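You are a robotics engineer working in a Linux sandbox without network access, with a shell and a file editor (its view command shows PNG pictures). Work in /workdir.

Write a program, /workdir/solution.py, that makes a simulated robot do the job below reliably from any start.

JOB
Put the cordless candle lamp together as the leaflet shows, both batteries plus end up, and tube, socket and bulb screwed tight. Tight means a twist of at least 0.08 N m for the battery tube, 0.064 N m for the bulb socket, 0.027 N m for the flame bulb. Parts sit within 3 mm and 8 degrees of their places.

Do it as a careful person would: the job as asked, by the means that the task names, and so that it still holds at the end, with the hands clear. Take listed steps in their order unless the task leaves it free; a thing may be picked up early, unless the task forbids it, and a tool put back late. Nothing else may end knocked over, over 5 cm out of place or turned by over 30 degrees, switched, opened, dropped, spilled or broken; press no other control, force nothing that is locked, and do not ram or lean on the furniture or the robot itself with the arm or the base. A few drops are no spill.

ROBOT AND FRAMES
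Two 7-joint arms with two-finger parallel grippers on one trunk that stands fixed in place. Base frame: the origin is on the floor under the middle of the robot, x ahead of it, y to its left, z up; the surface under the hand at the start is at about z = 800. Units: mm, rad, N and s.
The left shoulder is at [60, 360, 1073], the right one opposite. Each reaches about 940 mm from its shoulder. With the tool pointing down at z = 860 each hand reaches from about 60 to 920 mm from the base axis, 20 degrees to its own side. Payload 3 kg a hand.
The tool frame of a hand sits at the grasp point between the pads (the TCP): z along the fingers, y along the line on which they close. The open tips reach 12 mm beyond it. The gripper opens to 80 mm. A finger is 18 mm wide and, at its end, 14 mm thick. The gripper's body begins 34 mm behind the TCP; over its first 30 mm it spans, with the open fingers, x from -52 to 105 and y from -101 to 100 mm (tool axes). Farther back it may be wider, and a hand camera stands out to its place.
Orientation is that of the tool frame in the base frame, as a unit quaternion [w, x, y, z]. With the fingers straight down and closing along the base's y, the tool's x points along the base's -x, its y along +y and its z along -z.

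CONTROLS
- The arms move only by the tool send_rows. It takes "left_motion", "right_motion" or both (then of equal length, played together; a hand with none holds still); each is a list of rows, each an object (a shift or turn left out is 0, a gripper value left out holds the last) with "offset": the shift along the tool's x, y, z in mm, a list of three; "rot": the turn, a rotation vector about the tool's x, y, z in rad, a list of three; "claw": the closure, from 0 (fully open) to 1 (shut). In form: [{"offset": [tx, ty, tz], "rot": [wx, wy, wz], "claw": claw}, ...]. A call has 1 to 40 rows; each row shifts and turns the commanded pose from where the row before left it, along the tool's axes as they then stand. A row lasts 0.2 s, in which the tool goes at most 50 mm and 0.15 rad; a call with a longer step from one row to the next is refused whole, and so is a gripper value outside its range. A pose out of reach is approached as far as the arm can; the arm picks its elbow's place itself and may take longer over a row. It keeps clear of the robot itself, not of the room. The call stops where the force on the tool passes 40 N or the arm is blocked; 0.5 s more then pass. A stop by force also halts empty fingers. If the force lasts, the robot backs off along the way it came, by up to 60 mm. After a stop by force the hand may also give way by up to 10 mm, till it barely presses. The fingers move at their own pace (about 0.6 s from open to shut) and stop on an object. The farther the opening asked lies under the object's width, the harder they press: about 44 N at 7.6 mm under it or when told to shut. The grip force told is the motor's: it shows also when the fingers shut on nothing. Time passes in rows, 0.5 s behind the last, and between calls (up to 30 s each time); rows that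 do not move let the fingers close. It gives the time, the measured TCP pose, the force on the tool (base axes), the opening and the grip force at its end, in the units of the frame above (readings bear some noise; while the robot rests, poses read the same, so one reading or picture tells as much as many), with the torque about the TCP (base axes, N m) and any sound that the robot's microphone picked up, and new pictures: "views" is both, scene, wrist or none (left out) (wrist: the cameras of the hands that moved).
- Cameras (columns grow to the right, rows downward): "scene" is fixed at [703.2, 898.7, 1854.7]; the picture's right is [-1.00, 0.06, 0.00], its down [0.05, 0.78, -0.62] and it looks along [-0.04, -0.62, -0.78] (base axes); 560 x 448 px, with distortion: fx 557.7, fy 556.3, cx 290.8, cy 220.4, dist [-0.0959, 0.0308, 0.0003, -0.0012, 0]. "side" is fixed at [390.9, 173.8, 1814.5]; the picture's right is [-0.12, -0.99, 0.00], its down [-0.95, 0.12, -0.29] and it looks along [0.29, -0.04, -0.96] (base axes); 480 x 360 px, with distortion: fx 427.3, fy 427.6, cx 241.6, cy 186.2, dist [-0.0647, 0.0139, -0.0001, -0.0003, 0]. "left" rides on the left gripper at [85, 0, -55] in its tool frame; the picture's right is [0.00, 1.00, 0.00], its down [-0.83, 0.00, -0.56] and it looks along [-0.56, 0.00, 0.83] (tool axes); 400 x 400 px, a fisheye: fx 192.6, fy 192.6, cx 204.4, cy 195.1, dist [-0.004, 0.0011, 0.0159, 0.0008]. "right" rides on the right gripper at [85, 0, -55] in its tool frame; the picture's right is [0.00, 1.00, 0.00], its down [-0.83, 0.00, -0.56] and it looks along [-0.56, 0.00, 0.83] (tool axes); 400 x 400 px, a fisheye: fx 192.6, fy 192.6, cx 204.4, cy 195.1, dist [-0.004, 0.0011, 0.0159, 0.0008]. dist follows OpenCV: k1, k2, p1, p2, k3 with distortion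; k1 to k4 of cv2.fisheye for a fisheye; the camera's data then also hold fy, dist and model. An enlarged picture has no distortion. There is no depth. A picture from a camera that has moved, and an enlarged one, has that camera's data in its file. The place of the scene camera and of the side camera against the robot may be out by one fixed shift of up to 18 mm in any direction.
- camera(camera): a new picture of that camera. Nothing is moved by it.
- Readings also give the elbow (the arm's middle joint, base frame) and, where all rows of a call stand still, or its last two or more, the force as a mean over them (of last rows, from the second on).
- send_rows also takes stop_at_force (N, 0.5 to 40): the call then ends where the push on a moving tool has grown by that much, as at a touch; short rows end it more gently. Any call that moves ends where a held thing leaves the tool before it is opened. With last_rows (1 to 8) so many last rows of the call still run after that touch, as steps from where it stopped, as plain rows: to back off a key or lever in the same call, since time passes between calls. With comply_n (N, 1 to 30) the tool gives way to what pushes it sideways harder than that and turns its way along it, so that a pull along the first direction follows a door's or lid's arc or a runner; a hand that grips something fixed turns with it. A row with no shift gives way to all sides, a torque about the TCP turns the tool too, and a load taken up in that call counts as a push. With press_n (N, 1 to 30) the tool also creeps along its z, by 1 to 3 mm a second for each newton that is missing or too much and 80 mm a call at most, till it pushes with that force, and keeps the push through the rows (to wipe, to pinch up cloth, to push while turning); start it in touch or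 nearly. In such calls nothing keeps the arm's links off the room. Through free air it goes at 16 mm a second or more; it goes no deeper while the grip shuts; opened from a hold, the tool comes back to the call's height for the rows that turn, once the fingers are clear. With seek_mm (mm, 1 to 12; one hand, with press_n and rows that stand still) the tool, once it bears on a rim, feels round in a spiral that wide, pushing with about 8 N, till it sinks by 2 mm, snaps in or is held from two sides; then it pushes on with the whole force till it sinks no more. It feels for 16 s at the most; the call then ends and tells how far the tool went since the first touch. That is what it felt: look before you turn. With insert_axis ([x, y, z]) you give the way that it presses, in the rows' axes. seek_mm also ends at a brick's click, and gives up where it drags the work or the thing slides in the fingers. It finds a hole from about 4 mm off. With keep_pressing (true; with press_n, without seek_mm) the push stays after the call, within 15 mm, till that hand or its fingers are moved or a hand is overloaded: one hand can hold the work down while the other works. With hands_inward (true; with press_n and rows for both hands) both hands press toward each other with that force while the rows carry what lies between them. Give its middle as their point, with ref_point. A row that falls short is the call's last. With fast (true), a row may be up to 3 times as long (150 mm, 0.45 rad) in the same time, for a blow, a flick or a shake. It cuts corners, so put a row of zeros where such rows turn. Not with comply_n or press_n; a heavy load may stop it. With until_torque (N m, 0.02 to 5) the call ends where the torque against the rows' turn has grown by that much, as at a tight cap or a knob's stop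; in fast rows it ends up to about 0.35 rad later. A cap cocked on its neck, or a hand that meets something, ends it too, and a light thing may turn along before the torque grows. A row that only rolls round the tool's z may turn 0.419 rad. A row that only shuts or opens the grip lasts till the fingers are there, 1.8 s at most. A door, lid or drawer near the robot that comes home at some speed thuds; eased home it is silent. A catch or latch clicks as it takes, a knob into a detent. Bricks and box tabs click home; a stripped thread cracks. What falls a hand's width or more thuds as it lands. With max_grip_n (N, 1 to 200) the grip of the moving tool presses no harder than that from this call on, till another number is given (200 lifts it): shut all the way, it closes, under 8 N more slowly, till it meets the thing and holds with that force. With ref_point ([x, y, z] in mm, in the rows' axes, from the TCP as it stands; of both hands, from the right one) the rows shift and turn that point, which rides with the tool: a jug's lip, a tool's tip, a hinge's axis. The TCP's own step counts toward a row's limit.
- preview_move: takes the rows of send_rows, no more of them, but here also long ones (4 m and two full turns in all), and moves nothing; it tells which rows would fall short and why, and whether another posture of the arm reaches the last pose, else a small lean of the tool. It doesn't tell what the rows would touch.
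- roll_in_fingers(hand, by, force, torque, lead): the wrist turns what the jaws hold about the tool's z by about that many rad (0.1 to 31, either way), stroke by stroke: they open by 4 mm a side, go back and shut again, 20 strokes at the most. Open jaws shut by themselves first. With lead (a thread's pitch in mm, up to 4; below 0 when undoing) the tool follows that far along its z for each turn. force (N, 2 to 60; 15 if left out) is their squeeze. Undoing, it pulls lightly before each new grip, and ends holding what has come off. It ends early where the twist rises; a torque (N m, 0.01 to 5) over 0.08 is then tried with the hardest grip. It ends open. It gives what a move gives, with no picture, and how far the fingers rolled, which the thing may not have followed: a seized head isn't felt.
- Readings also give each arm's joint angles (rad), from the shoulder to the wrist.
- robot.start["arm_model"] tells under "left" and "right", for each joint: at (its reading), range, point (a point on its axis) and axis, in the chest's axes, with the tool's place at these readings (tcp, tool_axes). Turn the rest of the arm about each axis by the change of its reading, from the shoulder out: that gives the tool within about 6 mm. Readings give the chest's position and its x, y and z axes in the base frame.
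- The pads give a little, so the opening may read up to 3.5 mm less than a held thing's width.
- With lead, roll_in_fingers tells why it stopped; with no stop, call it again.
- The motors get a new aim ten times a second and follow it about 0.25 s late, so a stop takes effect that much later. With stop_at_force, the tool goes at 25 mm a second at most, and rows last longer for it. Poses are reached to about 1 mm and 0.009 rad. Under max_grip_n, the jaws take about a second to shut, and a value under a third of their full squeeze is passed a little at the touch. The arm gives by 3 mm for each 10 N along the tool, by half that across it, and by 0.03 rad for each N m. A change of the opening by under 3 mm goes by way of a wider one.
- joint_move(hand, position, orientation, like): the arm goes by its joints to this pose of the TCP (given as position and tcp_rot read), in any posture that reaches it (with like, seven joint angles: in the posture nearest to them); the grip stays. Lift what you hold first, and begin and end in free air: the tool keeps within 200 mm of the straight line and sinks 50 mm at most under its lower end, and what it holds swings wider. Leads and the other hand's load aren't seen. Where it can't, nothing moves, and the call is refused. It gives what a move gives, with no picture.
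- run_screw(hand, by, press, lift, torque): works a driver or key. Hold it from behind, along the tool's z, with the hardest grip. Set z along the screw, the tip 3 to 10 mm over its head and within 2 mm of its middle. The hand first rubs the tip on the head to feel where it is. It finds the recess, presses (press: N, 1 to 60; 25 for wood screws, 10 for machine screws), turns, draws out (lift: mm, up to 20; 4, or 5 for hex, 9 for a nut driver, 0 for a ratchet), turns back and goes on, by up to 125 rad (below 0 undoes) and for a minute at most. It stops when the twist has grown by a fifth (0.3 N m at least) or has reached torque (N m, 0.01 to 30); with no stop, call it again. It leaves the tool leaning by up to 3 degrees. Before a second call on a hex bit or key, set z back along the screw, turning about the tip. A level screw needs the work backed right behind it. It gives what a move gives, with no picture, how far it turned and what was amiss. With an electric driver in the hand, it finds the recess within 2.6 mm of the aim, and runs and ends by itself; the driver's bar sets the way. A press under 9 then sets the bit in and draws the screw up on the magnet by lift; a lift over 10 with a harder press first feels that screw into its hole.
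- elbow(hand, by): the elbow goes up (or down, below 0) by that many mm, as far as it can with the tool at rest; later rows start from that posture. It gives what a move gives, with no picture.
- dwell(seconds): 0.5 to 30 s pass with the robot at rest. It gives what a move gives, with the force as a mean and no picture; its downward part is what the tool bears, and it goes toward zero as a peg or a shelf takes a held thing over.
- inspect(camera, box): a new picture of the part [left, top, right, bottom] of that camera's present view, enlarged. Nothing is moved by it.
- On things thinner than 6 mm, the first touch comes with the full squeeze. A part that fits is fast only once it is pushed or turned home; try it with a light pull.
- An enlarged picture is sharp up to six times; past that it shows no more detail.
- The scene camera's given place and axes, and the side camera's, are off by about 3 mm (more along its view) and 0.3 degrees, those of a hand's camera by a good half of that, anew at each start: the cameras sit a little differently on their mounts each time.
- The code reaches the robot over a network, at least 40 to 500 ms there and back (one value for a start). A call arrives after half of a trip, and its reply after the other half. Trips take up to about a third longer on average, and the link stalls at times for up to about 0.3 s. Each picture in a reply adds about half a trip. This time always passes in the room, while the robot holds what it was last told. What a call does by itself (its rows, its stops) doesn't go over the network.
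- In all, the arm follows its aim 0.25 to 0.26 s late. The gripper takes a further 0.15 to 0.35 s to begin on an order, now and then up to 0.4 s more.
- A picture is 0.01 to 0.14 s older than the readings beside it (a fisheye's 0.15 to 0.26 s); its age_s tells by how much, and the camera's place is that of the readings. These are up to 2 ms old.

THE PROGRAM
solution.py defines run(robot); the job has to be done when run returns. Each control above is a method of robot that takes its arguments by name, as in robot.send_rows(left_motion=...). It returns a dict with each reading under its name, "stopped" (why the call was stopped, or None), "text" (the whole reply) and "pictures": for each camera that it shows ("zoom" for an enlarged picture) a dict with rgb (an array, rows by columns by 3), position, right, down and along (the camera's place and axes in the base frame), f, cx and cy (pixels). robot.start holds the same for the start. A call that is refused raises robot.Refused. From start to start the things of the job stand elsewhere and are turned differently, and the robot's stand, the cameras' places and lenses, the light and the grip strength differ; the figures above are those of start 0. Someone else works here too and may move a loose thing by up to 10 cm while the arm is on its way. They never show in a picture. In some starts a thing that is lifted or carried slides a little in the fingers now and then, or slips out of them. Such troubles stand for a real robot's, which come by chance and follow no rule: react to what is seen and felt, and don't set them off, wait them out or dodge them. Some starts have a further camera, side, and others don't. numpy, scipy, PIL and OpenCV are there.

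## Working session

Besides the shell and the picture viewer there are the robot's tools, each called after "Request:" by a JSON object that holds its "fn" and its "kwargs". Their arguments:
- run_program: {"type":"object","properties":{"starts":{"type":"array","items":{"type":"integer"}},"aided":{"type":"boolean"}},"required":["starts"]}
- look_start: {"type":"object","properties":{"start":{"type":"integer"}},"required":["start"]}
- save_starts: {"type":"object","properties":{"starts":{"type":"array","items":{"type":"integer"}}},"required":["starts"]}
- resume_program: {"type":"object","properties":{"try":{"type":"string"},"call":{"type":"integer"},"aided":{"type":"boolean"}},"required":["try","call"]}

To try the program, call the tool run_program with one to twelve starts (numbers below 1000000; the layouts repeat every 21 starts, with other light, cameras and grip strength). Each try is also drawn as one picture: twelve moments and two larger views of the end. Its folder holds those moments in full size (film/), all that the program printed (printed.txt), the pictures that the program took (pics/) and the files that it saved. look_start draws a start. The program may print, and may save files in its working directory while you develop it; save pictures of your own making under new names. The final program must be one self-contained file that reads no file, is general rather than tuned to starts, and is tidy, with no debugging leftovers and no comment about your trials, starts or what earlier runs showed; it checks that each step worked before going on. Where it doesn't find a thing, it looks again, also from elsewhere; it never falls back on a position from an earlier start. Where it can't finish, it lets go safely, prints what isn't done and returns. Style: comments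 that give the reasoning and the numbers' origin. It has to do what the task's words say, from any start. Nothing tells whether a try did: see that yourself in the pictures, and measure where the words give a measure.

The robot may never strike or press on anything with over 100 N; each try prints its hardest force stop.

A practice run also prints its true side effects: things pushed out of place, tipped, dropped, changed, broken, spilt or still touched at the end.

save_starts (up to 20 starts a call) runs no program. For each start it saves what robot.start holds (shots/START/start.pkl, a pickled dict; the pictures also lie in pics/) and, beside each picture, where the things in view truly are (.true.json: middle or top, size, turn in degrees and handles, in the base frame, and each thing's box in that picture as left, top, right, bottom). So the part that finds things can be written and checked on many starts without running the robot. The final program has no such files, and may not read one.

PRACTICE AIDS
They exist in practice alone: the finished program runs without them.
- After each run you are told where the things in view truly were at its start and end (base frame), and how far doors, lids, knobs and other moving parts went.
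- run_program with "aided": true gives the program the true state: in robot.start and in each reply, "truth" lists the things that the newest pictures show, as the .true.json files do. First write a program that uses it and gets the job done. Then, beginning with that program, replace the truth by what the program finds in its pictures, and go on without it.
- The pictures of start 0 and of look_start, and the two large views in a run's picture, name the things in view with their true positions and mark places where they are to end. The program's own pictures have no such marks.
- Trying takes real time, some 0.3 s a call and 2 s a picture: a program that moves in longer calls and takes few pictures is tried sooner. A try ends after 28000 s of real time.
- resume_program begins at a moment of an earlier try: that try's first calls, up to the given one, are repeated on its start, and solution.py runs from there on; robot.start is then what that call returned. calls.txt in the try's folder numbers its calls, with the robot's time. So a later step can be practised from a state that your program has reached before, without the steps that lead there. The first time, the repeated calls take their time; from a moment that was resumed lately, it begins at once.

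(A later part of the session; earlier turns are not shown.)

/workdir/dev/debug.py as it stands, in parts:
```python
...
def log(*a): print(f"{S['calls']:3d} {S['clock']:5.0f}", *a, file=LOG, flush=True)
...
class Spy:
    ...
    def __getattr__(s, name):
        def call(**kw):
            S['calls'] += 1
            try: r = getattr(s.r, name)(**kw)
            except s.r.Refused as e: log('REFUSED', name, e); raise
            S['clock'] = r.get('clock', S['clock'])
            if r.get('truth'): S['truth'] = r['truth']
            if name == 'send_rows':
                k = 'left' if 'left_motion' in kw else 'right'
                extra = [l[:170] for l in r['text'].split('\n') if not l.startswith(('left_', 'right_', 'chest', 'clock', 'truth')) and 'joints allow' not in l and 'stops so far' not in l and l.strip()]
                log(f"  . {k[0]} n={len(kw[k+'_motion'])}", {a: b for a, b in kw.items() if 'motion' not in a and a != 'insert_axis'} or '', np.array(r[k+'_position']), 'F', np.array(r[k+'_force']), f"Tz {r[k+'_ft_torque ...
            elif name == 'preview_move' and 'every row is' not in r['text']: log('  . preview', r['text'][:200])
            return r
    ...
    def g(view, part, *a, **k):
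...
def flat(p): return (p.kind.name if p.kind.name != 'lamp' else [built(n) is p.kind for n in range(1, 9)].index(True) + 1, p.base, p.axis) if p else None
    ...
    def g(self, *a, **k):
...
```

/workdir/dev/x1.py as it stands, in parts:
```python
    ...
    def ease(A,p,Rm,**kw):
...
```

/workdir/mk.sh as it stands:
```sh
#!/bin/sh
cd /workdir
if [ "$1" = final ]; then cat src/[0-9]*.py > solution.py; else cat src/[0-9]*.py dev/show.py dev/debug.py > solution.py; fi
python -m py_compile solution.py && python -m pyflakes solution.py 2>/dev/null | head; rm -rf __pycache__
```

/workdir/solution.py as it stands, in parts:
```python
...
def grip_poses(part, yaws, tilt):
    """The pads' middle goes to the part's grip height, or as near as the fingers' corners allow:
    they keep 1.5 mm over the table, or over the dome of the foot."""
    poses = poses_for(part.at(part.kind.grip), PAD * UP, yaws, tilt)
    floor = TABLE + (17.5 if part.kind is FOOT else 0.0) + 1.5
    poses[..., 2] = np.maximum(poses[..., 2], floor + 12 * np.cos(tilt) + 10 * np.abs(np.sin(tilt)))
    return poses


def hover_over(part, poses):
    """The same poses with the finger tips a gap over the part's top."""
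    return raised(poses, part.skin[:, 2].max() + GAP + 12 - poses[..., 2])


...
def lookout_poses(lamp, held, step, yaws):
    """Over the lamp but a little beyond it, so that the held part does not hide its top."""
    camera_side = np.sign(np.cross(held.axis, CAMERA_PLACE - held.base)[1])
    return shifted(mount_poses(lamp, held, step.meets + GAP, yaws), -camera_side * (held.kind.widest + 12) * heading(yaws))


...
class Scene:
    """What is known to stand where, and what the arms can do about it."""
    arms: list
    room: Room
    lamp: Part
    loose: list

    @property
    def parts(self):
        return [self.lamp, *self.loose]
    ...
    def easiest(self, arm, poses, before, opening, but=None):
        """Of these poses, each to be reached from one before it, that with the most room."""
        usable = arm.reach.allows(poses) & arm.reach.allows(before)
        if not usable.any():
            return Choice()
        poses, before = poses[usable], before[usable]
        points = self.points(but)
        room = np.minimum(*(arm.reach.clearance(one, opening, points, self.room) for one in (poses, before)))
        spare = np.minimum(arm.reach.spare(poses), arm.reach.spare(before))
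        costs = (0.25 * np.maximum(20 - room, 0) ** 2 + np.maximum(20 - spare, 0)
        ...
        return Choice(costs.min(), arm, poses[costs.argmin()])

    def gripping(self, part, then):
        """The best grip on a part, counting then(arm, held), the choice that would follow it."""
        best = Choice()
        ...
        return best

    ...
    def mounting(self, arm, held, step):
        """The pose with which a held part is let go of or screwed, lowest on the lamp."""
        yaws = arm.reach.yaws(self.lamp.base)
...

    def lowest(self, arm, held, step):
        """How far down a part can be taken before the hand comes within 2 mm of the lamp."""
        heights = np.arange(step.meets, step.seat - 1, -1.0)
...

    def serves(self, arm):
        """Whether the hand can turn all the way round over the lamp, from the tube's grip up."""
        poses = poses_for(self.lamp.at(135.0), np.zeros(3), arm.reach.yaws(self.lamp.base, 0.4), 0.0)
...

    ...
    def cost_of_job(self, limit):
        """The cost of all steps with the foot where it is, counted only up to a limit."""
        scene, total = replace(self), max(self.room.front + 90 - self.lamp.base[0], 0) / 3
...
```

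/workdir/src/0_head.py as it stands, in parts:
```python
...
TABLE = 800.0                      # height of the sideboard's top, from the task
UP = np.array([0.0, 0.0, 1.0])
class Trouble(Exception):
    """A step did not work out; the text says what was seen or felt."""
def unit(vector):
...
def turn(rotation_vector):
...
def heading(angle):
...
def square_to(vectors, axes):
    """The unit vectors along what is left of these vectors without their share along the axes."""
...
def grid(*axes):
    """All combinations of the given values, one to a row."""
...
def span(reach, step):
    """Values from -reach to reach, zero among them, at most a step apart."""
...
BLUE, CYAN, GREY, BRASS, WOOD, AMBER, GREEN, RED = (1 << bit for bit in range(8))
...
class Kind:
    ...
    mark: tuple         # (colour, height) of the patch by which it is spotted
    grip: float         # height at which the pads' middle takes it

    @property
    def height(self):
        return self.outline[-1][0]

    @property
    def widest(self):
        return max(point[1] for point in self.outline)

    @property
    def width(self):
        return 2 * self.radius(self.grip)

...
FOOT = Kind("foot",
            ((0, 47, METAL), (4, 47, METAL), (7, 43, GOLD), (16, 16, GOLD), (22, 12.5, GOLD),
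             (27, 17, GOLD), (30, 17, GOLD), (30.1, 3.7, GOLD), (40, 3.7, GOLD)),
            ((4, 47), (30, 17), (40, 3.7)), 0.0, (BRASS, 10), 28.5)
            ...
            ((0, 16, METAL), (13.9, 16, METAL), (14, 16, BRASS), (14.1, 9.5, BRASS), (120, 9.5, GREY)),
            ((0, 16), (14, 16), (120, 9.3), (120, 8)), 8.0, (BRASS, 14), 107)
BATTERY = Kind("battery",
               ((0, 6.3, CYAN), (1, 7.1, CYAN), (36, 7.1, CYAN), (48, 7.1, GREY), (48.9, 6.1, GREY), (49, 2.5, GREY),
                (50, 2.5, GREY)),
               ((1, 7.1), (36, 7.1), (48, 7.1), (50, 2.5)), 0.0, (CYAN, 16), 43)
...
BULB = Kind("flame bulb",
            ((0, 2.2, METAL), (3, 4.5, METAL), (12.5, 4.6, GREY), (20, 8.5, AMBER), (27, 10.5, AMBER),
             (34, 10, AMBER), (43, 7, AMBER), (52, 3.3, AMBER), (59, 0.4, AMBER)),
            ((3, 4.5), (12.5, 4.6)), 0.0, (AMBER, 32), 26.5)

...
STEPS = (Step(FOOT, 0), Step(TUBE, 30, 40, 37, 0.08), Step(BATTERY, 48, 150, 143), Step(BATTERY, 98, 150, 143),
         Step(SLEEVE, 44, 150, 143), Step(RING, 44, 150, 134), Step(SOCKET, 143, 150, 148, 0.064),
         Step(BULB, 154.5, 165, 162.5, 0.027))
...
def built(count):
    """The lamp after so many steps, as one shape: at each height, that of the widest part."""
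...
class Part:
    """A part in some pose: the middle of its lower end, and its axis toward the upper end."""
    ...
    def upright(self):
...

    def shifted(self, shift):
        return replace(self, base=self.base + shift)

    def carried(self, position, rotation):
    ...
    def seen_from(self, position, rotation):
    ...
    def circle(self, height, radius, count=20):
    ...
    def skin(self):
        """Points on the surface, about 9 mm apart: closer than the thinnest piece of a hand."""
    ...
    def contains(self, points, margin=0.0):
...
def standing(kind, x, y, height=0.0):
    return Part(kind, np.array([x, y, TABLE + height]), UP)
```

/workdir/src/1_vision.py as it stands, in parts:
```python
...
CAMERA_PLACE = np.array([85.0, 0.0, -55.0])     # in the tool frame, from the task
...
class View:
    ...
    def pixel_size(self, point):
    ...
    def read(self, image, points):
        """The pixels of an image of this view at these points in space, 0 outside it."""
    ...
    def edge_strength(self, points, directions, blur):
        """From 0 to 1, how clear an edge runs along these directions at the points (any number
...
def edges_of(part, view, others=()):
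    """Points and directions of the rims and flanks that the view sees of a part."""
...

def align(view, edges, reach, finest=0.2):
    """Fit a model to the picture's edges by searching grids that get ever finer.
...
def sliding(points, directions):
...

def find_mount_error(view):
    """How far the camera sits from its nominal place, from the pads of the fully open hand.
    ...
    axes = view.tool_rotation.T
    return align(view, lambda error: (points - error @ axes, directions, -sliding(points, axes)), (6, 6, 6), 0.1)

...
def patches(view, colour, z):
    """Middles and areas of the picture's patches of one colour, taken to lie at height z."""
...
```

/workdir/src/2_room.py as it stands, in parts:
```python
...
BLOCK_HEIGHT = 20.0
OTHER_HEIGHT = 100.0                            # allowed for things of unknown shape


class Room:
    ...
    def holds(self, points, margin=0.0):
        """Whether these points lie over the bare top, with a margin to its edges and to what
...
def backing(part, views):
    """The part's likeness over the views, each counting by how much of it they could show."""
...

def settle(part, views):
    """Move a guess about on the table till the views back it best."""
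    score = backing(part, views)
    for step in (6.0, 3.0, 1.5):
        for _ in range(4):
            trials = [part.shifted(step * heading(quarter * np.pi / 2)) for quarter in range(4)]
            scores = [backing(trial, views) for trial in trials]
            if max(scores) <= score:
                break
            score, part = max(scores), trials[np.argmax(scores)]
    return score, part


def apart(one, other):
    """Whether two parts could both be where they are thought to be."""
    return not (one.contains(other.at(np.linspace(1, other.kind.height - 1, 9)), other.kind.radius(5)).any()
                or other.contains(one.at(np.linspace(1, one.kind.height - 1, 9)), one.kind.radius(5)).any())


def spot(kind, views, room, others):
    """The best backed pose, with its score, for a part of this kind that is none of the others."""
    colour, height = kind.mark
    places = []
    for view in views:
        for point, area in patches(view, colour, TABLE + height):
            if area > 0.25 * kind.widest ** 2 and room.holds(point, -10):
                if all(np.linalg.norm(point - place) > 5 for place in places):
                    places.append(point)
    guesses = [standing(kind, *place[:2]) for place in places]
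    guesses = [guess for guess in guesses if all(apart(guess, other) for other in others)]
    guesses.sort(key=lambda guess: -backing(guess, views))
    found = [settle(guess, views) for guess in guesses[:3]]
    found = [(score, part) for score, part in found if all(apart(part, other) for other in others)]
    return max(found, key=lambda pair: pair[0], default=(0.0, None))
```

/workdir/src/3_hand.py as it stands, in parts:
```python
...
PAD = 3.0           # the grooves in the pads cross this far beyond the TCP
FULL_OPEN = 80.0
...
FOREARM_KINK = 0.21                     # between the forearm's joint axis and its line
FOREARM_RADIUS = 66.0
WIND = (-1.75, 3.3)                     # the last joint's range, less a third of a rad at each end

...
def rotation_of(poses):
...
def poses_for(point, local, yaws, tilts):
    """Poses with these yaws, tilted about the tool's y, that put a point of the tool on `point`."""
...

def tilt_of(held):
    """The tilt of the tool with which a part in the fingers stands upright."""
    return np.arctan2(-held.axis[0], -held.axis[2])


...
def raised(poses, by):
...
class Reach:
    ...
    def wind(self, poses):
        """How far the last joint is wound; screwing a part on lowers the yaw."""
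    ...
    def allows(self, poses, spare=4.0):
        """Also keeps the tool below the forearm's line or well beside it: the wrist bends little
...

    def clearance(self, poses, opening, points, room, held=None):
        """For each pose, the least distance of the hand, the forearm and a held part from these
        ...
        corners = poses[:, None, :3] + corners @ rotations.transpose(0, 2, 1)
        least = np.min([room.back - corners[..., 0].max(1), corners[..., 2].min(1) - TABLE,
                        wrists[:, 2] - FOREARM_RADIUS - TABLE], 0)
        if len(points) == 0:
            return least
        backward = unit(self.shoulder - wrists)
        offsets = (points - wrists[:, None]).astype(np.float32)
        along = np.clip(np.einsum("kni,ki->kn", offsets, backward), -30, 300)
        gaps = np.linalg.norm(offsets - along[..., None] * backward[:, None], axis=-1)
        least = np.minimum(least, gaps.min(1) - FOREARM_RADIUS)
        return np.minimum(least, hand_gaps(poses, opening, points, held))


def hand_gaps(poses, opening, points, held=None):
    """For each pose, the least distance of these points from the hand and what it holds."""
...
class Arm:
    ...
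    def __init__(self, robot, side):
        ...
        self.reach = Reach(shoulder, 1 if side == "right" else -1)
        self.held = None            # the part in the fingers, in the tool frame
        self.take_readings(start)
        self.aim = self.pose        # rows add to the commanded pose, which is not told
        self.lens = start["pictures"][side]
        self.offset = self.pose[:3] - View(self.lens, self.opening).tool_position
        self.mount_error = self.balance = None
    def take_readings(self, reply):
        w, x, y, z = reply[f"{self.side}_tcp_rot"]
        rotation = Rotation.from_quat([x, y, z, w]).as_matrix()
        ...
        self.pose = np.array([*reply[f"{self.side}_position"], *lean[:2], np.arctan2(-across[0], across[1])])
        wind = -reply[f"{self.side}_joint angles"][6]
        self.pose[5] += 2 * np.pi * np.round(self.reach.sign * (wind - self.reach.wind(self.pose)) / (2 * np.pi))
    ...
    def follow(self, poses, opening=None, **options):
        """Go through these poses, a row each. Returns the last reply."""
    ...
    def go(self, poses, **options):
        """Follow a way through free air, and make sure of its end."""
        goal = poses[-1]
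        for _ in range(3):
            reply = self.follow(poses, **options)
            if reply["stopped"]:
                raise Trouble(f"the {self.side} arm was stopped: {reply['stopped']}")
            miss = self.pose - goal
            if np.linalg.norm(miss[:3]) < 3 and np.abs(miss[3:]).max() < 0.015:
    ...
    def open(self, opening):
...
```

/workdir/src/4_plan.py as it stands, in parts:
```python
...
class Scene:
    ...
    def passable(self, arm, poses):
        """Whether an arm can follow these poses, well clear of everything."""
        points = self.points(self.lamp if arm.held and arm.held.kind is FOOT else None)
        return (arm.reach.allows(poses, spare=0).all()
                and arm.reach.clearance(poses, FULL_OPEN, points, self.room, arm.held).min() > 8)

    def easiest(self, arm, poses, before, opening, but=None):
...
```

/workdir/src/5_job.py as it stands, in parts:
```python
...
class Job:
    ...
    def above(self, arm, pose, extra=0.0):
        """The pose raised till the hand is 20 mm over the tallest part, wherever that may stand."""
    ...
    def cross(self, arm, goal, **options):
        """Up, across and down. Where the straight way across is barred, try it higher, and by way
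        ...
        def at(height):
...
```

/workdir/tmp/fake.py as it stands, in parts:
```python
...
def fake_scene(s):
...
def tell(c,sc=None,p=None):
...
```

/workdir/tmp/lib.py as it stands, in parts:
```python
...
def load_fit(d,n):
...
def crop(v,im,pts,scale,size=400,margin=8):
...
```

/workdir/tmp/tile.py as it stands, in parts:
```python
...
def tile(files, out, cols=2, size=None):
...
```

```bash
cd /workdir; python - <<'E'
import re
p='src/3_hand.py'; s=open(p).read()
s=s.replace("""FOREARM_RADIUS = 66.0
""","""FOREARM_RADIUS, FOREARM_BULGE = 60.0, 78.0      # the wrist's housing stands out to one side
""")
s=s.replace("""        least = np.min([room.back - corners[..., 0].max(1), corners[..., 2].min(1) - TABLE,
                        wrists[:, 2] - FOREARM_RADIUS - TABLE], 0)
        if len(points) == 0:
            return least
        backward = unit(self.shoulder - wrists)
        offsets = (points - wrists[:, None]).astype(np.float32)
        along = np.clip(np.einsum("kni,ki->kn", offsets, backward), -30, 300)
        gaps = np.linalg.norm(offsets - along[..., None] * backward[:, None], axis=-1)
        least = np.minimum(least, gaps.min(1) - FOREARM_RADIUS)
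        return np.minimum(least, hand_gaps(poses, opening, points, held))
""","""        bulges = unit(np.cross(self.forearm(poses)[0], rotations[..., 2]))
        offsets = (points - wrists[:, None]).astype(np.float32)
        for way, ends in ((bulges, (0, FOREARM_BULGE)), (square_to(self.shoulder - wrists, bulges), (0, 300))):
            offsets -= np.clip(np.einsum("kni,ki->kn", offsets, way), *ends)[..., None] * way[:, None]
        forearm = np.minimum(np.linalg.norm(offsets, axis=-1).min(1, initial=np.inf),
                             wrists[:, 2] + FOREARM_BULGE * np.minimum(bulges[:, 2], 0) - TABLE)
        return np.min([room.back - corners[..., 0].max(1), corners[..., 2].min(1) - TABLE,
                       forearm - FOREARM_RADIUS, hand_gaps(poses, opening, points, held)], 0)
""")
open(p,'w').write(s)
p='src/4_plan.py'; s=open(p).read()
s=s.replace("""        \"\"\"Whether an arm can follow these poses, well clear of everything.\"\"\"
        points = self.points(self.lamp if arm.held and arm.held.kind is FOOT else None)
        return (arm.reach.allows(poses, spare=0).all()
                and arm.reach.clearance(poses, FULL_OPEN, points, self.room, arm.held).min() > 8)
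""","""        \"\"\"Whether an arm can follow these poses 8 mm clear of everything, or as clear as their ends are.\"\"\"
        points = self.points(self.lamp if arm.held and arm.held.kind is FOOT else None)
        room = arm.reach.clearance(poses, FULL_OPEN, points, self.room, arm.held)
        return arm.reach.allows(poses, spare=0).all() and room.min() > np.clip(room[[0, -1]].min() - 2, 0, 8)
""")
open(p,'w').write(s)
p='dev/debug.py'; s=open(p).read()
s=s.replace("""j7 {r[k+'_joint angles'][6]:.2f}\"""","""j {' '.join(f'{a:.2f}' for a in r[k+'_joint angles'])} sw {swivel(r,k):.2f}\"""")
s=s.replace("class Spy:","""def swivel(r,k):
    w,x,y,z=r[k+'_tcp_rot']; t=Rotation.from_quat([x,y,z,w]).as_matrix()[:,2]; sh=np.array([60,360 if k=='left' else -360,1073.]); e=np.array(r[k+'_elbow'])
    fl=np.array(r[k+'_position'])-207*t; wr=fl-88*square_to(fl-e,t); a=unit(wr-sh); up=square_to(UP,a); return np.arctan2((e-sh)@np.cross(up,a),(e-sh)@up)
class Spy:""")
s=s.replace("and 'stops so far' not in l","and 'so far' not in l")
open(p,'w').write(s)
E
./mk.sh; python tmp/t_plan.py 2>&1 | cut -c1-250
```

```text
0 foot [712.   8.]  9s serves [1, 1] | tube r-30:58(c22,s22,w3.1) batt r0:0 batt r0:1 slee l0:0 ring l0:1 sock r0:0 bulb r0:0
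1 foot [ 852. -233.] -> [ 772. -248.] r10:16 23s serves [1, 0] | tube r-10:36(c37,s24,w2.0) batt r0:1 batt r10:16 slee r50:157(c3,s16,w-0.1)/r50:162 ring r-40:53(c15,s15,w3.1) sock r0:1 bulb r0:5
2 foot [726.  51.]  2s serves [1, 1] | tube l0:0 batt r0:4 batt r0:4 slee r0:2 ring l0:0 sock l0:0 bulb l0:0
3 foot [ 861. -317.] -> [ 822. -373.] r-10:11 10s serves [1, 0] | tube r0:0 batt r0:0 batt NONE/NONE slee r0:1 ring r0:1 sock r0:15 bulb r0:1
4 foot [607.  -9.]  16s serves [1, 1] | tube r0:17 batt l0:0 batt r0:9 slee r0:0 ring l0:4 sock l0:1 bulb r0:17
5 foot [694. -80.]  1s serves [1, 1] | tube r0:0 batt r0:0 batt r0:0 slee r0:0 ring r0:0 sock l0:2 bulb r0:0
6 foot [735. -35.] -> [712. -23.] r0:0 18s serves [1, 1] | tube r0:0 batt l0:0 batt r0:0 slee r20:45(c13,s30,w-0.3) ring l0:0 sock l0:0 bulb r0:3
7 foot [810. -84.] -> [ 767. -118.] r-10:12 20s serves [1, 0] | tube r-10:40(c53,s20,w3.1) batt r0:0 batt r0:1 slee r-30:38(c18,s16,w2.8) ring r0:0 sock r-20:47(c24,s23,w2.6) bulb r0:0
8 foot [666. 190.] -> [ 837. -273.] r-10:13 25s serves [1, 0] | tube r0:1 batt r0:3 batt r0:3 slee r0:2 ring r0:1 sock r0:2 bulb r20:66(c18,s10,w0.2)
9 foot [ 833. -352.] -> [ 772. -363.] r0:1 12s serves [1, 0] | tube r0:0 batt r0:0 batt r0:0 slee r0:0 ring r0:1 sock r0:0 bulb r0:1
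10 foot [713.  31.]  1s serves [1, 1] | tube l0:0 batt l0:0 batt r0:14 slee r0:1 ring l0:0 sock l0:0 bulb r0:1
11 foot [696. -88.]  12s serves [1, 1] | tube r50:131(c9,s51,w1.7)/r50:108 batt r0:0 batt r0:4 slee r0:0 ring r0:0 sock r0:0 bulb r0:0
12 foot [ 835. -158.] -> [622. 117.] r10:27 13s serves [1, 1] | tube r0:0 batt r0:2 batt r10:16 slee r0:0 ring l0:0 sock l0:0 bulb r0:0
13 foot [645. 251.] -> [637. 132.] l0:1 34s serves [1, 1] | tube r10:47(c33,s16,w-0.0) batt l0:0 batt r0:1 slee r0:1 ring l0:0 sock l-20:73(c9,s44,w0.9) bulb r0:7
14 foot [632. -51.] -> [622. -13.] r0:0 54s serves [1, 1] | tube r0:0 batt r0:0 batt r-50:116(c6,s54,w-1.0) slee r10:25(c22,s12,w-0.0) ring r0:1 sock l0:6 bulb r0:0
15 foot [625. -90.]  1s serves [1, 1] | tube r0:0 batt r0:9 batt r0:15 slee r0:0 ring r0:0 sock r0:1 bulb r0:0
16 foot [608. 233.] -> [622. 132.] l0:1 25s serves [1, 1] | tube r0:0 batt l0:0 batt r0:7 slee r0:0 ring l0:0 sock r0:1 bulb l0:0
17 foot [747. -35.] -> [622.  22.] r0:0 29s serves [1, 1] | tube l0:0 batt r0:1 batt r30:78(c12,s6,w-0.0) slee l0:0 ring r0:0 sock l0:1 bulb r0:0
18 foot [ 617. -105.]  37s serves [1, 1] | tube r0:0 batt r0:0 batt r0:0 slee l0:1 ring r30:124(c2,s29,w1.0)/r30:197 sock l0:1 bulb l0:38(c8,s18,w-0.9)
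19 foot [ 835. -227.] -> [ 772. -203.] r0:2 26s serves [1, 0] | tube r0:0 batt r0:13 batt r30:51(c16,s77,w1.3) slee r0:2 ring r10:28(c13,s90,w1.2) sock r0:1 bulb r0:1
```

```bash
cd /workdir; cat > tmp/d2.py <<'E'
exec(open('/workdir/tmp/lib.py').read())
import re
ims=[[],[]]
for d in sorted(glob.glob('/workdir/runs/020*')):
    L=open(d+'/log.txt').read().splitlines(); k=0
    for i,l in enumerate(L):
        if '> confirm' in l and l.strip().endswith('battery'):
            n=int(re.search(r'#(\d+)',[x for x in L[i:i+5] if 'fit_place' in x][0])[1])
            v,p,f,a=load_fit(d,n)
            im=v.picture['rgb'][:,:,::-1].copy()
            ims[k].append(crop(v,im,f.circle(148,10),1,128,8)); k+=1
tile(ims[0][:10]+ims[1][:10],'/workdir/tmp/a.png',10)
E
python tmp/d2.py
```

```text
(no output)
```

View /workdir/tmp/a.png

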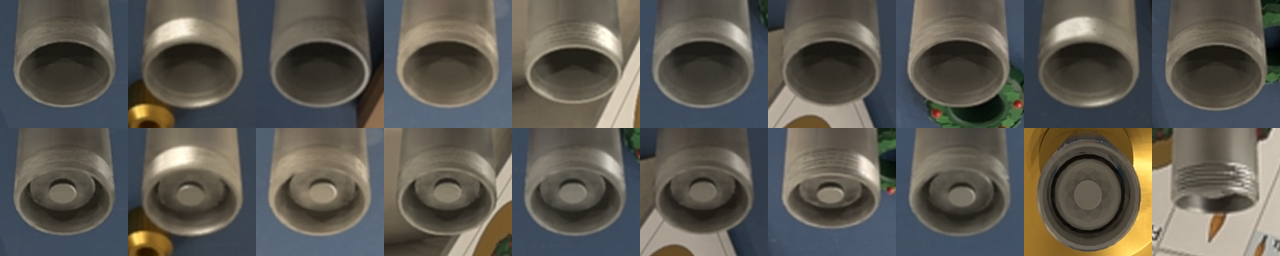

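```bash
cd /workdir; cat > tmp/d3.py <<'E'
exec(open('/workdir/tmp/lib.py').read())
import re
out=[[],[]]
def nub(v,f):
    part=standing(replace(BATTERY,rims=((50,2.5),)),*f.base[:2],98)
    angles=np.arange(24)*np.pi/12
    def edges(values):
        p=part.at(50.)+values+2.5*heading(angles)
        return p,heading(angles+np.pi/2),sliding(p,np.eye(3))
    return align(v,edges,(1,1,2))
for d in sorted(glob.glob('/workdir/runs/0[12][0789]*')):
    try: L=open(d+'/log.txt').read().splitlines()
    except: continue
    k=0
    for i,l in enumerate(L):
        if '> confirm' in l and l.strip().endswith('battery'):
            try: n=int(re.search(r'#(\d+)',[x for x in L[i:i+5] if 'fit_place' in x][0])[1]); v,p,f,a=load_fit(d,n)
            except Exception as e: k+=1; continue
            val,s=nub(v,f); out[k].append(f'{s:.2f}'+(f'({val[2]:.1f})' if k else '')); k+=1
print(*out[0]); print(*out[1])
E
python tmp/d3.py; grep -h -A4 "> confirm" runs/020*/log.txt | grep "fit_" | sed -E 's/.*(fit_[a-z]+) (.*) moved \[(.*)\] s=([0-9.]+) like=([-0-9.]+).*/\1|\2|\3|\4|\5/' | python -c "
import sys,collections
D=collections.defaultdict(list)
for l in sys.stdin:
    f,n,m,s,k=l.strip().split('|'); D[f,n].append((float(m.split()[2]),float(s),float(k)))
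import numpy as np
for k,v in D.items(): v=np.array(v); print(k,len(v),v.min(0),v.max(0))"
```

```text
0.29 0.34 0.34 0.33 0.29 0.33 0.31 0.32 0.34 0.30 0.30 0.18 0.32 0.31 0.31 0.18
0.65(1.0) 0.54(-1.5) 0.59(-0.9) 0.68(1.4) 0.63(2.2) 0.69(1.5) 0.66(1.8) 0.67(1.3) 0.63(0.8) 0.77(1.7) 0.71(2.9) 0.61(1.8) 0.50(0.4)
('fit_place', 'lamp') 73 [0.   0.44 0.69] [0.   0.66 0.94]
('fit_slide', 'battery tube') 12 [-0.3   0.48  0.23] [0.3  0.65 0.43]
('fit_slide', 'battery') 22 [-0.1   0.    0.07] [8.4  0.64 0.44]
('fit_slide', 'candle sleeve') 10 [0.1  0.49 0.86] [1.4  0.66 0.94]
('fit_slide', 'holly ring') 10 [-7.5   0.42  0.68] [-0.6   0.51  0.85]
('fit_slide', 'bulb socket') 10 [-0.1   0.56  0.79] [0.3  0.77 0.94]
('fit_slide', 'flame bulb') 9 [-1.4   0.53  0.31] [0.8  0.67 0.45]
```

```bash
cd /workdir; cp -r src tmp/src_v1; python - <<'E'
def sub(p,*pairs):
    s=open(p).read()
    for a,b in pairs:
        assert s.count(a)==1,(p,a,s.count(a))
        s=s.replace(a,b)
    open(p,'w').write(s)
sub('src/0_head.py',
("""    grip: float         # height at which the pads' middle takes it
""","""    grip: float         # height at which the pads' middle takes it
    slope: float = 0.0  # of its axis when it lies on its side, from the outline
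"""),
("8.0, (BRASS, 14), 107)","8.0, (BRASS, 14), 107, -0.06)"),
("0.0, (AMBER, 32), 26.5)","0.0, (AMBER, 32), 26.5, 0.24)"),
("""    def shifted(self, shift):
        return replace(self, base=self.base + shift)
""","""    @property
    def bearing(self):
        return np.arctan2(self.axis[1], self.axis[0])

    def shifted(self, shift):
        return replace(self, base=self.base + shift)

    def swung(self, rotation_vector, pivot):
        swing = turn(rotation_vector)
        return Part(self.kind, pivot + swing @ (self.base - pivot), swing @ self.axis)
"""),
("""    return Part(kind, np.array([x, y, TABLE + height]), UP)
""","""    return Part(kind, np.array([x, y, TABLE + height]), UP)


def lying(kind, x, y, bearing):
    \"\"\"A part on its side, with its middle over a place and its upper end toward a bearing.\"\"\"
    run, rise = np.cos(kind.slope) * heading(bearing), np.sin(kind.slope)
    height = max(radius * np.cos(kind.slope) - along * rise for along, radius, _ in kind.outline)
    return Part(kind, np.array([x, y, TABLE + height]) - kind.height / 2 * run, run + rise * UP)
"""))
s=open('src/1_vision.py').read()
a=s.index('def align('); b=s.index('def find_mount_error')
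s=s[:a]+'''def align(view, edges, reach, finest=0.2, doubt=0.003):
    """Fit a model to the picture's edges by searching grids that get ever finer.

    edges(values) gives the model's points and directions, and how each value moves the points.
    Each value is searched as far as its reach; a little doubt for each mm keeps those near zero
    that the picture does not tell. Returns the values and the mean edge strength.
    """
    reach = np.array(reach, float)
    values = np.zeros(len(reach))
    while True:
        points, directions, motions = edges(values)
        if len(points) < 12:
            return values, 0.0
        step = max(reach.max() / (12 if len(reach) < 3 else 6), finest / 2)
        trials = grid(*(span(one, step) for one in reach))
        blur = max(0.8 * step, finest) / view.pixel_size(points.mean(0))
        scores = view.edge_strength(points + np.tensordot(trials, motions, 1), directions, blur).mean(1)
        best = np.argmax(scores - doubt * np.linalg.norm(values + trials, axis=1))
        values = values + trials[best]
        if step <= finest / 2:
            return values, scores[best]
        reach = np.minimum(reach, 2 * step)


def fit(view, part, shifts, reach, swing=None, others=(), above=-np.inf):
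    """Shift a part along some directions till its edges above some z fit best. With swing, as
    (axis, height of the pivot on the part, greatest angle), it is turned as well."""
    normal, height, angle = swing or (UP, 0.0, 0.0)
    lever = max(height, part.kind.widest)       # turns the angle into mm at the lower end

    def moved(values):
        return part.swung(normal * values[-1] / lever, part.at(height)).shifted(values[:-1] @ shifts)

    def edges(values):
        trial = moved(values if swing else np.append(values, 0.0))
        points, along = edges_of(trial, view, others)
        points, along = points[points[:, 2] > above], along[points[:, 2] > above]
        swinging = [np.cross(normal, points - trial.at(height)) / lever] if swing else []
        return points, along, np.array([*sliding(points, shifts), *swinging])

    values, strength = align(view, edges, [reach] * len(shifts) + [angle * lever] * bool(swing))
    return moved(values if swing else np.append(values, 0.0)), strength


def sliding(points, directions):
    return np.array([np.tile(direction, (len(points), 1)) for direction in directions])


def nub_strength(view, battery):
    """How clearly the nub of a battery's plus end shows; the battery has 1 mm of play."""
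    angles = np.arange(24) * np.pi / 12
    height, radius = battery.kind.rims[-1]
    points, along = battery.at(height) + radius * heading(angles), heading(angles + np.pi / 2)
    return align(view, lambda shift: (points + shift, along, sliding(points, np.eye(3))), (1.5, 1.5, 2))[1]


'''+s[b:]
s=s.replace("(6, 6, 6), 0.1)","(6, 6, 6), 0.1, 0.0)")
open('src/1_vision.py','w').write(s)

s=open('src/2_room.py').read()
a=s.index('def settle(')
s=s[:a]+'''def settle(part, views):
    """Move a guess about on the table till the views back it best."""
    score = backing(part, views)
    for step in (6.0, 3.0, 1.5):
        for _ in range(4):
            trials = [part.shifted(step * heading(quarter * np.pi / 2)) for quarter in range(4)]
            if not part.upright:
                trials += [part.swung(way * step / part.kind.height * UP, part.middle) for way in (-1.5, 1.5)]
            scores = [backing(trial, views) for trial in trials]
            if max(scores) <= score:
                break
            score, part = max(scores), trials[np.argmax(scores)]
    return score, part


def apart(one, other):
    """Whether two parts could both be where they are thought to be."""
    return not (one.contains(other.at(np.linspace(1, other.kind.height - 1, 9)), other.kind.radius(5)).any()
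                or other.contains(one.at(np.linspace(1, one.kind.height - 1, 9)), one.kind.radius(5)).any())


def spot(models, views, room, others):
    """The best backed pose, with its score, for a part that is none of the others. The models are
    the ways in which it may stand or lie; each is put with its mark on every patch of that colour."""
    kind = models[0].kind
    colour, height = kind.mark
    places = []
    for view in views:
        for point, area in patches(view, colour, models[0].at(height)[2]):
            if area > 0.25 * kind.widest ** 2 and room.holds(point, -10):
                if all(np.linalg.norm(point - place) > 5 for place in places):
                    places.append(point)
    guesses = [model.shifted(place - model.at(height)) for place in places for model in models]
    guesses = [guess for guess in guesses if all(apart(guess, other) for other in others)]
    guesses.sort(key=lambda guess: -backing(guess, views))
    found = [settle(guess, views) for guess in guesses[:3 if len(models) == 1 else 6]]
    found = [(score, part) for score, part in found if all(apart(part, other) for other in others)]
    return max(found, key=lambda pair: pair[0], default=(0.0, None))


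def find(kind, views, room, others):
    """A part of this kind, or None. One that has slipped out of the fingers may have toppled, unless it
    is flat. Standing parts score over 0.65, and other things under 0.2."""
    options = [spot([standing(kind, 0, 0)], views, room, others)]
    if options[0][0] < 0.65 and kind.height > 1.5 * kind.widest and kind.name != "lamp":
        options.append(spot([lying(kind, 0, 0, angle) for angle in np.arange(16) * np.pi / 8], views, room, others))
    score, part = max(options, key=lambda pair: pair[0])
    return part if score > SPOTTED else None
'''
s=s.replace("""OTHER_HEIGHT = 100.0                            # allowed for things of unknown shape
""","""OTHER_HEIGHT = 100.0                            # allowed for things of unknown shape
SPOTTED = 0.35                                  # least likeness of a part that counts as seen
""")
open('src/2_room.py','w').write(s)

sub('src/3_hand.py',
('''def tilt_of(held):
    """The tilt of the tool with which a part in the fingers stands upright."""
    return np.arctan2(-held.axis[0], -held.axis[2])
''','''def tilt_of(held, like=None):
    """The tilt of the tool with which a part in the fingers stands upright, or lies like another."""
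    tilt = np.arctan2(-held.axis[0], -held.axis[2])
    return tilt if like is None else tilt - np.sign(tilt) * np.arccos(like.axis[2])
'''),
('''    def clearance(self''','''    def yaws_along(self, part):
        """Those yaws with which the fingers close across a lying part."""
        yaws, usable = part.bearing + np.pi * np.arange(-3, 4), self.yaws(part.base)
        return yaws[(yaws > usable.min()) & (yaws < usable.max())]

    def clearance(self'''),
('''        self.held = None            # the part in the fingers, in the tool frame
''','''        self.held = None            # the part in the fingers, in the tool frame
        self.shunned = []           # grips that have failed
'''),
('''        goal = poses[-1]
        for _ in range(3):
            reply = self.follow(poses, **options)
            if reply["stopped"]:
                raise Trouble(f"the {self.side} arm was stopped: {reply['stopped']}")
''','''        goal, sinking = poses[-1], poses[0][2] < self.aim[2]
        for _ in range(3):
            reply = self.follow(poses, **options)
            if reply["stopped"] or (sinking and "leant on" in reply["text"]):
                raise Trouble(f"the {self.side} arm met something")
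'''))
E
cat > src/4_plan.py <<'E'

# ---------------------------------------------------------------------------------------------
# Choosing grips and places
# ---------------------------------------------------------------------------------------------
# Costs are counted in degrees of the tool's lean. A part gripped from straight above lies in the
# pads' grooves, where its place is known best; a lean brings parts beyond that into reach, and
# lets a lying part be turned upright.

TILTS = np.radians([0, -10, 10, -20, 20, 25, -30, 30, -40, 40, -45, -50, 50, -60])
STEEPEST = (-1.27, 0.92)    # tilts from which the camera still sees how a part stands
PLAY = 20.0                 # the fingers open this much wider than the part
GAP = 15.0                  # kept over a part or the lamp while looking at it
SECOND_GRIP = 25.0          # cost of letting go of a part on the lamp and gripping it anew to screw it
DETOUR = 120.0              # cost of setting a part down elsewhere first
FOOT_MOVE = 30.0


@dataclass(frozen=True)
class Choice:
    """A pose for an arm. For a grip also the part, and as what it is to be set down, if not on the lamp."""
    cost: float = np.inf
    arm: Arm = None
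    pose: np.ndarray = None
    part: Part = None
    target: Part = None

    def dearer(self, cost):
        return replace(self, cost=self.cost + cost)


def cheapest(choices):
    return min(choices, key=lambda choice: choice.cost, default=Choice())


def opening_for(part):
    return part.kind.width + PLAY


def grip_poses(part, yaws, tilt, height=None):
    """The pads' middle goes to the part's grip height, or as near as the fingers' corners allow:
    they keep 1.5 mm over the table or the foot's dome. A lying part is so low that they may touch."""
    poses = poses_for(part.at(height or part.kind.grip), PAD * UP, yaws, tilt)
    floor = TABLE + (17.5 if part.kind is FOOT else 0.0) + 1.5 * part.upright
    poses[..., 2] = np.maximum(poses[..., 2], floor + 12 * np.cos(tilt) + 9.5 * np.abs(np.sin(tilt)))
    return poses


def grips_on(part, reach, tilt):
    """Sets of grip poses; those of one set hold the part alike."""
    if part.upright:
        return [grip_poses(part, reach.yaws(part.base), tilt)]
    heights = min(part.kind.grip, part.kind.height - 11), part.kind.height / 2
    return [grip_poses(part, np.array([yaw]), tilt, height) for height in heights for yaw in reach.yaws_along(part)]


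def hover_over(part, poses):
    """The same poses with the finger tips a gap over the part's top."""
    return raised(poses, part.skin[:, 2].max() + GAP + 12 - poses[..., 2])


def placing_poses(target, held, yaws):
    return poses_for(target.base, held.base, yaws, tilt_of(held, target))


def mount_poses(lamp, held, height, yaws):
    return poses_for(lamp.at(height), held.base, yaws, tilt_of(held))


def lookout_poses(lamp, held, step, yaws):
    """Over the lamp but a little beyond it, so that the held part does not hide its top."""
    camera_side = np.sign(np.cross(held.axis, CAMERA_PLACE - held.base)[1])
    return shifted(mount_poses(lamp, held, step.meets + GAP, yaws), -camera_side * (held.kind.widest + 12) * heading(yaws))


def in_groove(held):
    return held.axis[2] < -0.9999


@dataclass
class Scene:
    """What is known to stand where, and what the arms can do about it."""
    arms: list
    room: Room
    lamp: Part
    loose: list

    @property
    def parts(self):
        return [self.lamp, *self.loose]

    def having(self, old, new):
        """The scene with a part moved. None for the old one adds a part, for the new one removes it."""
        if old is self.lamp or (new and new.kind is self.lamp.kind):
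            return replace(self, lamp=new or old)
        return replace(self, loose=[part for part in (*self.loose, new) if part and part is not old])

    def points(self, *but):
        return np.vstack([self.room.points, *(part.skin for part in self.parts if part not in but)])

    def passable(self, arm, poses):
        """Whether an arm can follow these poses 8 mm clear of everything, or as clear as their ends are."""
        points = self.points(self.lamp if arm.held and arm.held.kind is FOOT else None)
        room = arm.reach.clearance(poses, FULL_OPEN, points, self.room, arm.held)
        return arm.reach.allows(poses, spare=0).all() and room.min() > np.clip(room[[0, -1]].min() - 2, 0, 8)

    def easiest(self, arm, poses, before, opening, but=None):
        """Of these poses, each to be reached from one before it, that with the most room."""
        usable = arm.reach.allows(poses) & arm.reach.allows(before)
        if not usable.any():
            return Choice()
        poses, before = poses[usable], before[usable]
        points = self.points(but)
        room = np.minimum(*(arm.reach.clearance(one, opening, points, self.room) for one in (poses, before)))
        spare = np.minimum(arm.reach.spare(poses), arm.reach.spare(before))
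        costs = (0.25 * np.maximum(20 - room, 0) ** 2 + np.maximum(20 - spare, 0)
                 + np.abs(arm.reach.wind(poses) - np.mean(WIND)) + np.where(room < 2, np.inf, 0))
        for pose in arm.shunned:
            costs += DETOUR * (np.abs(poses - pose) < (20, 20, 20, 0.15, 0.15, 0.6)).all(1)
        return Choice(costs.min(), arm, poses[costs.argmin()])

    def gripping(self, part, then, limit=np.inf):
        """The best grip on a part, counting then(arm, held), the choice that would follow it."""
        best = Choice()
        for tilt, arm in itertools.product(TILTS, self.arms):
            # With a positive tilt the camera is under the hand and sees the table too flatly.
            lean = np.degrees(abs(tilt)) * (1.5 if tilt > 0 else 1.0)
            for poses in grips_on(part, arm.reach, tilt) if lean < min(best.cost, limit) else ():
                grip = self.easiest(arm, poses, hover_over(part, poses), opening_for(part), part).dearer(lean)
                if grip.cost < min(best.cost, limit):
                    after = then(arm, part.seen_from(grip.pose[:3], rotation_of(grip.pose)))
                    best = cheapest([best, replace(grip.dearer(after.cost), part=part, target=after.target)])
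        return best

    def mounting(self, arm, held, step):
        """The pose with which a held part is let go of or screwed, lowest on the lamp."""
        lowest = self.lowest(held, step)
        if not STEEPEST[0] < tilt_of(held) < STEEPEST[1] or lowest > step.enters:
            return Choice()
        yaws = arm.reach.yaws(self.lamp.base)
        poses = mount_poses(self.lamp, held, lowest, yaws)
        choice = self.easiest(arm, poses, lookout_poses(self.lamp, held, step, yaws), opening_for(held), self.lamp)
        return choice.dearer(SECOND_GRIP * (step.tight > 0 and not (in_groove(held) and self.serves(arm))))

    def lowest(self, held, step):
        """How far down a part can be taken before the hand comes within 2 mm of the lamp."""
        heights = np.arange(step.meets, step.seat - 1, -1.0)
        poses = raised(mount_poses(self.lamp, held, 0.0, 0.0), heights)
        blocked = hand_gaps(poses, held.kind.width, self.lamp.skin) < 2
        return heights[max(blocked.argmax() - 1, 0)] if blocked.any() else step.seat

    def serves(self, arm):
        """Whether the hand can turn all the way round over the lamp, from the tube's grip up."""
        poses = poses_for(self.lamp.at(135.0), np.zeros(3), arm.reach.yaws(self.lamp.base, 0.4), 0.0)
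        return (arm.reach.allows(raised(poses, 80.0), spare=8).all()
                and arm.reach.clearance(poses, 50, self.room.points, self.room).min() > 10)

    def vantage(self, arm, lamp, beside, yaw):
        """An upright pose over the lamp, about at this yaw, with the lamp so far toward the camera."""
        yaws = arm.reach.yaws(lamp.base)
        poses = hover_over(lamp, poses_for(lamp.base, beside * heading(0.0), yaws, 0.0))
        free = arm.reach.allows(poses) & (arm.reach.clearance(poses, 50, self.points(), self.room) > 8)
        return poses[np.argmin(np.abs(yaws - yaw) + 100 * ~free)]

    def setting_down(self, arm, held, target, but=None):
        if not STEEPEST[0] < tilt_of(held, target) < STEEPEST[1]:
            return Choice()
        yaws = arm.reach.yaws(target.base) if target.upright else arm.reach.yaws_along(target)
        poses = placing_poses(target, held, yaws)
        poses = poses[rotation_of(poses) @ held.axis @ target.axis > 0.9]
        choice = self.easiest(arm, poses, hover_over(target, poses), opening_for(held), but) if len(poses) else Choice()
        # The bulb stands on a contact of 2 mm radius, and is easily upset.
        return replace(choice, target=target).dearer(DETOUR * (held.kind is BULB and target.upright))

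    def free_places(self, size, near, but=None):
        """Places on the bare table for a thing of this radius, 45 mm apart and the best first: up to
        80 mm from the other parts and from the front edge counts, and so does being near a point."""
        room = self.room
        places = grid(np.arange(room.front, room.back, 15), np.arange(room.right, room.left, 15), [TABLE])
        places = places[room.holds(places, size + 12)]
        gaps = [np.linalg.norm((places[:, None] - part.skin)[..., :2], axis=-1).min(1)
                for part in self.parts if part is not but]
        gaps = np.min([*gaps, places[:, 0] - room.front], 0) - size
        order = np.argsort(np.linalg.norm(places - near, axis=1) / 8 - np.minimum(gaps, 80))
        places = places[order][gaps[order] > 12]
        while len(places):
            yield places[0]
            places = places[np.linalg.norm(places - places[0], axis=1) > 44]

    def targets(self, kind, toppled, but=None):
        """Ways to set a part down where a hand gets at it from above. A toppled one may also be laid
        with its upper end toward a shoulder, from where a hand leans at ease."""
        size = max(kind.widest, toppled * kind.height / 2)
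        places = ((place, [arm for arm in self.arms if arm.reach.spare(np.pad(place + 120 * UP, (0, 3))) > 25])
                  for place in self.free_places(size, self.lamp.base, but))
        for place, arms in itertools.islice((pair for pair in places if pair[1]), 10):
            yield standing(kind, *place[:2])
            yield from (lying(kind, *place[:2], arm.reach.bearing(place) + np.pi) for arm in arms if toppled)

    def moving(self, part, target, limit=np.inf):
        return self.gripping(part, lambda arm, held: self.setting_down(arm, held, target, part), limit)

    def bringing(self, part, step, detours=0):
        """The first grip of the best way to bring a part to the lamp. On each detour, the part itself
        or one of its neighbours is set down elsewhere."""
        best = self.gripping(part, lambda arm, held: self.mounting(arm, held, step))
        nearest = sorted(self.loose, key=lambda other: np.linalg.norm(other.middle - part.middle))
        for mover in nearest[:4] if detours else ():
            def rest(target):
                goal, further = (target, 0) if mover is part else (part, detours - 1)
                return self.having(mover, target).bringing(goal, step, further).cost + DETOUR

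            least = self.gripping(mover, lambda arm, held: Choice(0.0), best.cost - DETOUR).cost
            least += DETOUR if mover is part or least == np.inf else rest(None)
            for target in self.targets(mover.kind, not mover.upright, mover) if least < best.cost else ():
                cost = rest(target)
                best = cheapest([best, self.moving(mover, target, best.cost - cost).dearer(cost)])
                if best.cost < least + DETOUR / 2:
                    break
        return best

    def fetching(self, step, detours=0):
        """The same for a step; of two batteries, that which is easier."""
        choices = (cheapest(self.bringing(part, step, count) for part in self.loose if part.kind is step.kind)
                   for count in range(detours + 1))
        best = Choice()
        for count, choice in enumerate(choices, 1):
            best = cheapest([best, choice])
            if best.cost < (2 * count - 1) * DETOUR:
                break
        return best

    def cost_of_job(self, limit):
        """The cost of all steps with the foot where it is, counted only up to a limit."""
        scene, total = self, max(self.room.front + 90 - self.lamp.base[0], 0) / 3
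        for count, step in enumerate(STEPS[1:], 1):
            scene = replace(scene, lamp=replace(self.lamp, kind=built(count)))
            grip = scene.fetching(step)
            part = grip.part or next((part for part in scene.loose if part.kind is step.kind), None)
            if part is not None and grip.cost > DETOUR:
                grip = cheapest([grip, scene.gripping(part, lambda arm, held: Choice(DETOUR)), Choice(4 * DETOUR)])
            total += grip.cost if part else 0.0
            scene = scene.having(part, None)
            if total > limit:
                break
        return total

    def moving_foot(self):
        """The grip with which to take the foot to a better place to build on, if that pays."""
        least = self.cost_of_job(np.inf) if any(map(self.serves, self.arms)) else np.inf
        places = self.free_places(FOOT.widest, np.mean([part.base for part in self.parts], 0), self.lamp)
        scenes = (replace(self, lamp=Part(FOOT, place, UP)) for place in places)
        best = None
        for scene in itertools.islice((scene for scene in scenes if any(map(scene.serves, self.arms))), 14):
            move = self.moving(self.lamp, scene.lamp, least - FOOT_MOVE).dearer(FOOT_MOVE)
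            cost = move.cost + (scene.cost_of_job(least - move.cost) if move.cost < least else 0.0)
            if cost < least:
                least, best = cost, move
        return best
E
cat > tmp/t_plan.py <<'E'
exec(open('/workdir/tmp/fake.py').read())
from multiprocessing import Pool
def one(s):
    sc=fake_scene(s); t0=time.time(); mv=sc.moving_foot(); out=f'{s%21} foot {sc.lamp.base[:2]} '
    if mv is not None:
        out+=f"-> {mv.target.base[:2]} {tell(mv)}"; sc=sc.having(sc.lamp,mv.target)
    out+=f' {time.time()-t0:.0f}s serves {[int(sc.serves(a)) for a in sc.arms]} |'
    for n,st in enumerate(STEPS[1:],1):
        sc.lamp=replace(sc.lamp,kind=built(n)); out+=f' {st.kind.name.split()[-1][:4]} '
        for _ in range(4):
            t0=time.time(); g=sc.fetching(st,2); out+=tell(g,sc,g.part)+(f'<{time.time()-t0:.0f}s>' if time.time()-t0>5 else '')
            if g.target is None: break
            out+=f'[{g.part.kind.name.split()[-1][:4]}->{g.target.base[:2]}]'; sc=sc.having(g.part,g.target)
        sc=sc.having(g.part,None)
    return out
for o in Pool(4).imap(one,list(map(int,sys.argv[1:])) if len(sys.argv)>1 else range(21,41)): print(o,flush=True)
E
nproc; OMP_NUM_THREADS=1 OPENBLAS_NUM_THREADS=1 python tmp/t_plan.py 2>&1 | cut -c1-300
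```

```text
2
0 foot [712.   8.]  17s serves [1, 1] | tube r-30:58(c22,s22,w3.1) batt r0:0 batt r0:1 slee l0:0 ring l0:1 sock r0:0 bulb r0:0
1 foot [ 852. -233.] -> [ 772. -248.] r10:46 45s serves [1, 0] | tube r-10:36(c37,s24,w2.0) batt r0:1 batt r10:16 slee r50:157(c3,s16,w-0.1) ring r-40:54(c15,s15,w3.1) sock r0:1 bulb r0:5
2 foot [726.  51.]  5s serves [1, 1] | tube l0:0 batt r0:4 batt r0:4 slee r0:2 ring l0:0 sock l0:0 bulb l0:0
3 foot [ 861. -317.] -> [ 822. -373.] r-10:41 20s serves [1, 0] | tube r0:0 batt r0:0 batt r0:240(c45,s59,w0.9)<8s>[slee->[ 672. -373.]]r-50:120(c5,s7,w3.0) slee r0:1 ring r0:1 sock r0:15 bulb r0:1
4 foot [607.  -9.]  28s serves [1, 1] | tube r0:17 batt l0:0 batt r0:9 slee r0:0 ring l0:4 sock l0:1 bulb r0:17
5 foot [694. -80.]  3s serves [1, 1] | tube r0:0 batt r0:0 batt r0:0 slee r0:0 ring r0:0 sock l0:2 bulb r0:0
6 foot [735. -35.] -> [682. -38.] r0:30 30s serves [1, 1] | tube r0:0 batt r0:0 batt r0:0 slee r25:39(c18,s43,w-0.3) ring l0:0 sock l0:0 bulb r0:3
7 foot [810. -84.] -> [ 767. -118.] r-10:42 37s serves [1, 0] | tube r-10:40(c53,s20,w3.1) batt r0:0 batt r0:1 slee r-30:38(c18,s16,w2.8) ring r0:0 sock r-20:47(c24,s23,w2.6) bulb r0:0
8 foot [666. 190.] -> [ 822. -288.] r-10:43 37s serves [1, 0] | tube r0:0 batt r0:1 batt r0:1 slee r0:1 ring r0:1 sock r0:1 bulb r25:63(c26,s22,w0.3)
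9 foot [ 833. -352.] -> [ 772. -363.] r0:31 15s serves [1, 0] | tube r0:0 batt r0:0 batt r0:0 slee r0:0 ring r0:1 sock r0:0 bulb r0:1
10 foot [713.  31.]  3s serves [1, 1] | tube l0:0 batt l0:0 batt r0:14 slee r0:1 ring l0:0 sock l0:0 bulb r0:1
11 foot [696. -88.]  22s serves [1, 1] | tube r50:131(c9,s51,w1.7) batt r0:0 batt r0:4 slee r0:0 ring r0:0 sock r0:0 bulb r0:0
12 foot [ 835. -158.] -> [622. 117.] r10:57 20s serves [1, 1] | tube r0:0 batt r0:2 batt r10:16 slee r0:0 ring l0:0 sock l0:0 bulb r0:0
13 foot [645. 251.] -> [637. 132.] l0:31 68s serves [1, 1] | tube r10:47(c33,s16,w-0.0) batt l0:0 batt r0:1 slee r0:1 ring l0:0 sock l-20:73(c9,s44,w0.9) bulb r0:7
14 foot [632. -51.] -> [622. -13.] r0:30 92s serves [1, 1] | tube r0:0 batt r0:0 batt r-45:114(c4,s56,w-1.0) slee r10:25(c22,s12,w-0.0) ring r0:1 sock l0:6 bulb r0:0
15 foot [625. -90.]  4s serves [1, 1] | tube r0:0 batt r0:9 batt r0:15 slee r0:0 ring r0:0 sock r0:1 bulb r0:0
16 foot [608. 233.] -> [622. 132.] l0:31 44s serves [1, 1] | tube r0:0 batt l0:0 batt r0:7 slee r0:0 ring l0:0 sock r0:1 bulb l0:0
17 foot [747. -35.] -> [622.  22.] r0:30 38s serves [1, 1] | tube l0:0 batt r0:1 batt r30:78(c12,s6,w-0.0) slee l0:0 ring r0:0 sock l0:1 bulb r0:0
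18 foot [ 617. -105.] -> [ 772. -283.] r0:30 42s serves [1, 0] | tube r0:0 batt r0:0 batt r0:0 slee r0:0 ring r25:51(c13,s25,w0.6) sock r0:1 bulb r20:55(c19,s110,w0.9)
19 foot [ 835. -227.] -> [ 772. -203.] r0:32 35s serves [1, 0] | tube r0:0 batt r0:13 batt r30:51(c16,s77,w1.3) slee r0:2 ring r10:28(c13,s90,w1.2) sock r0:1 bulb r0:1
```

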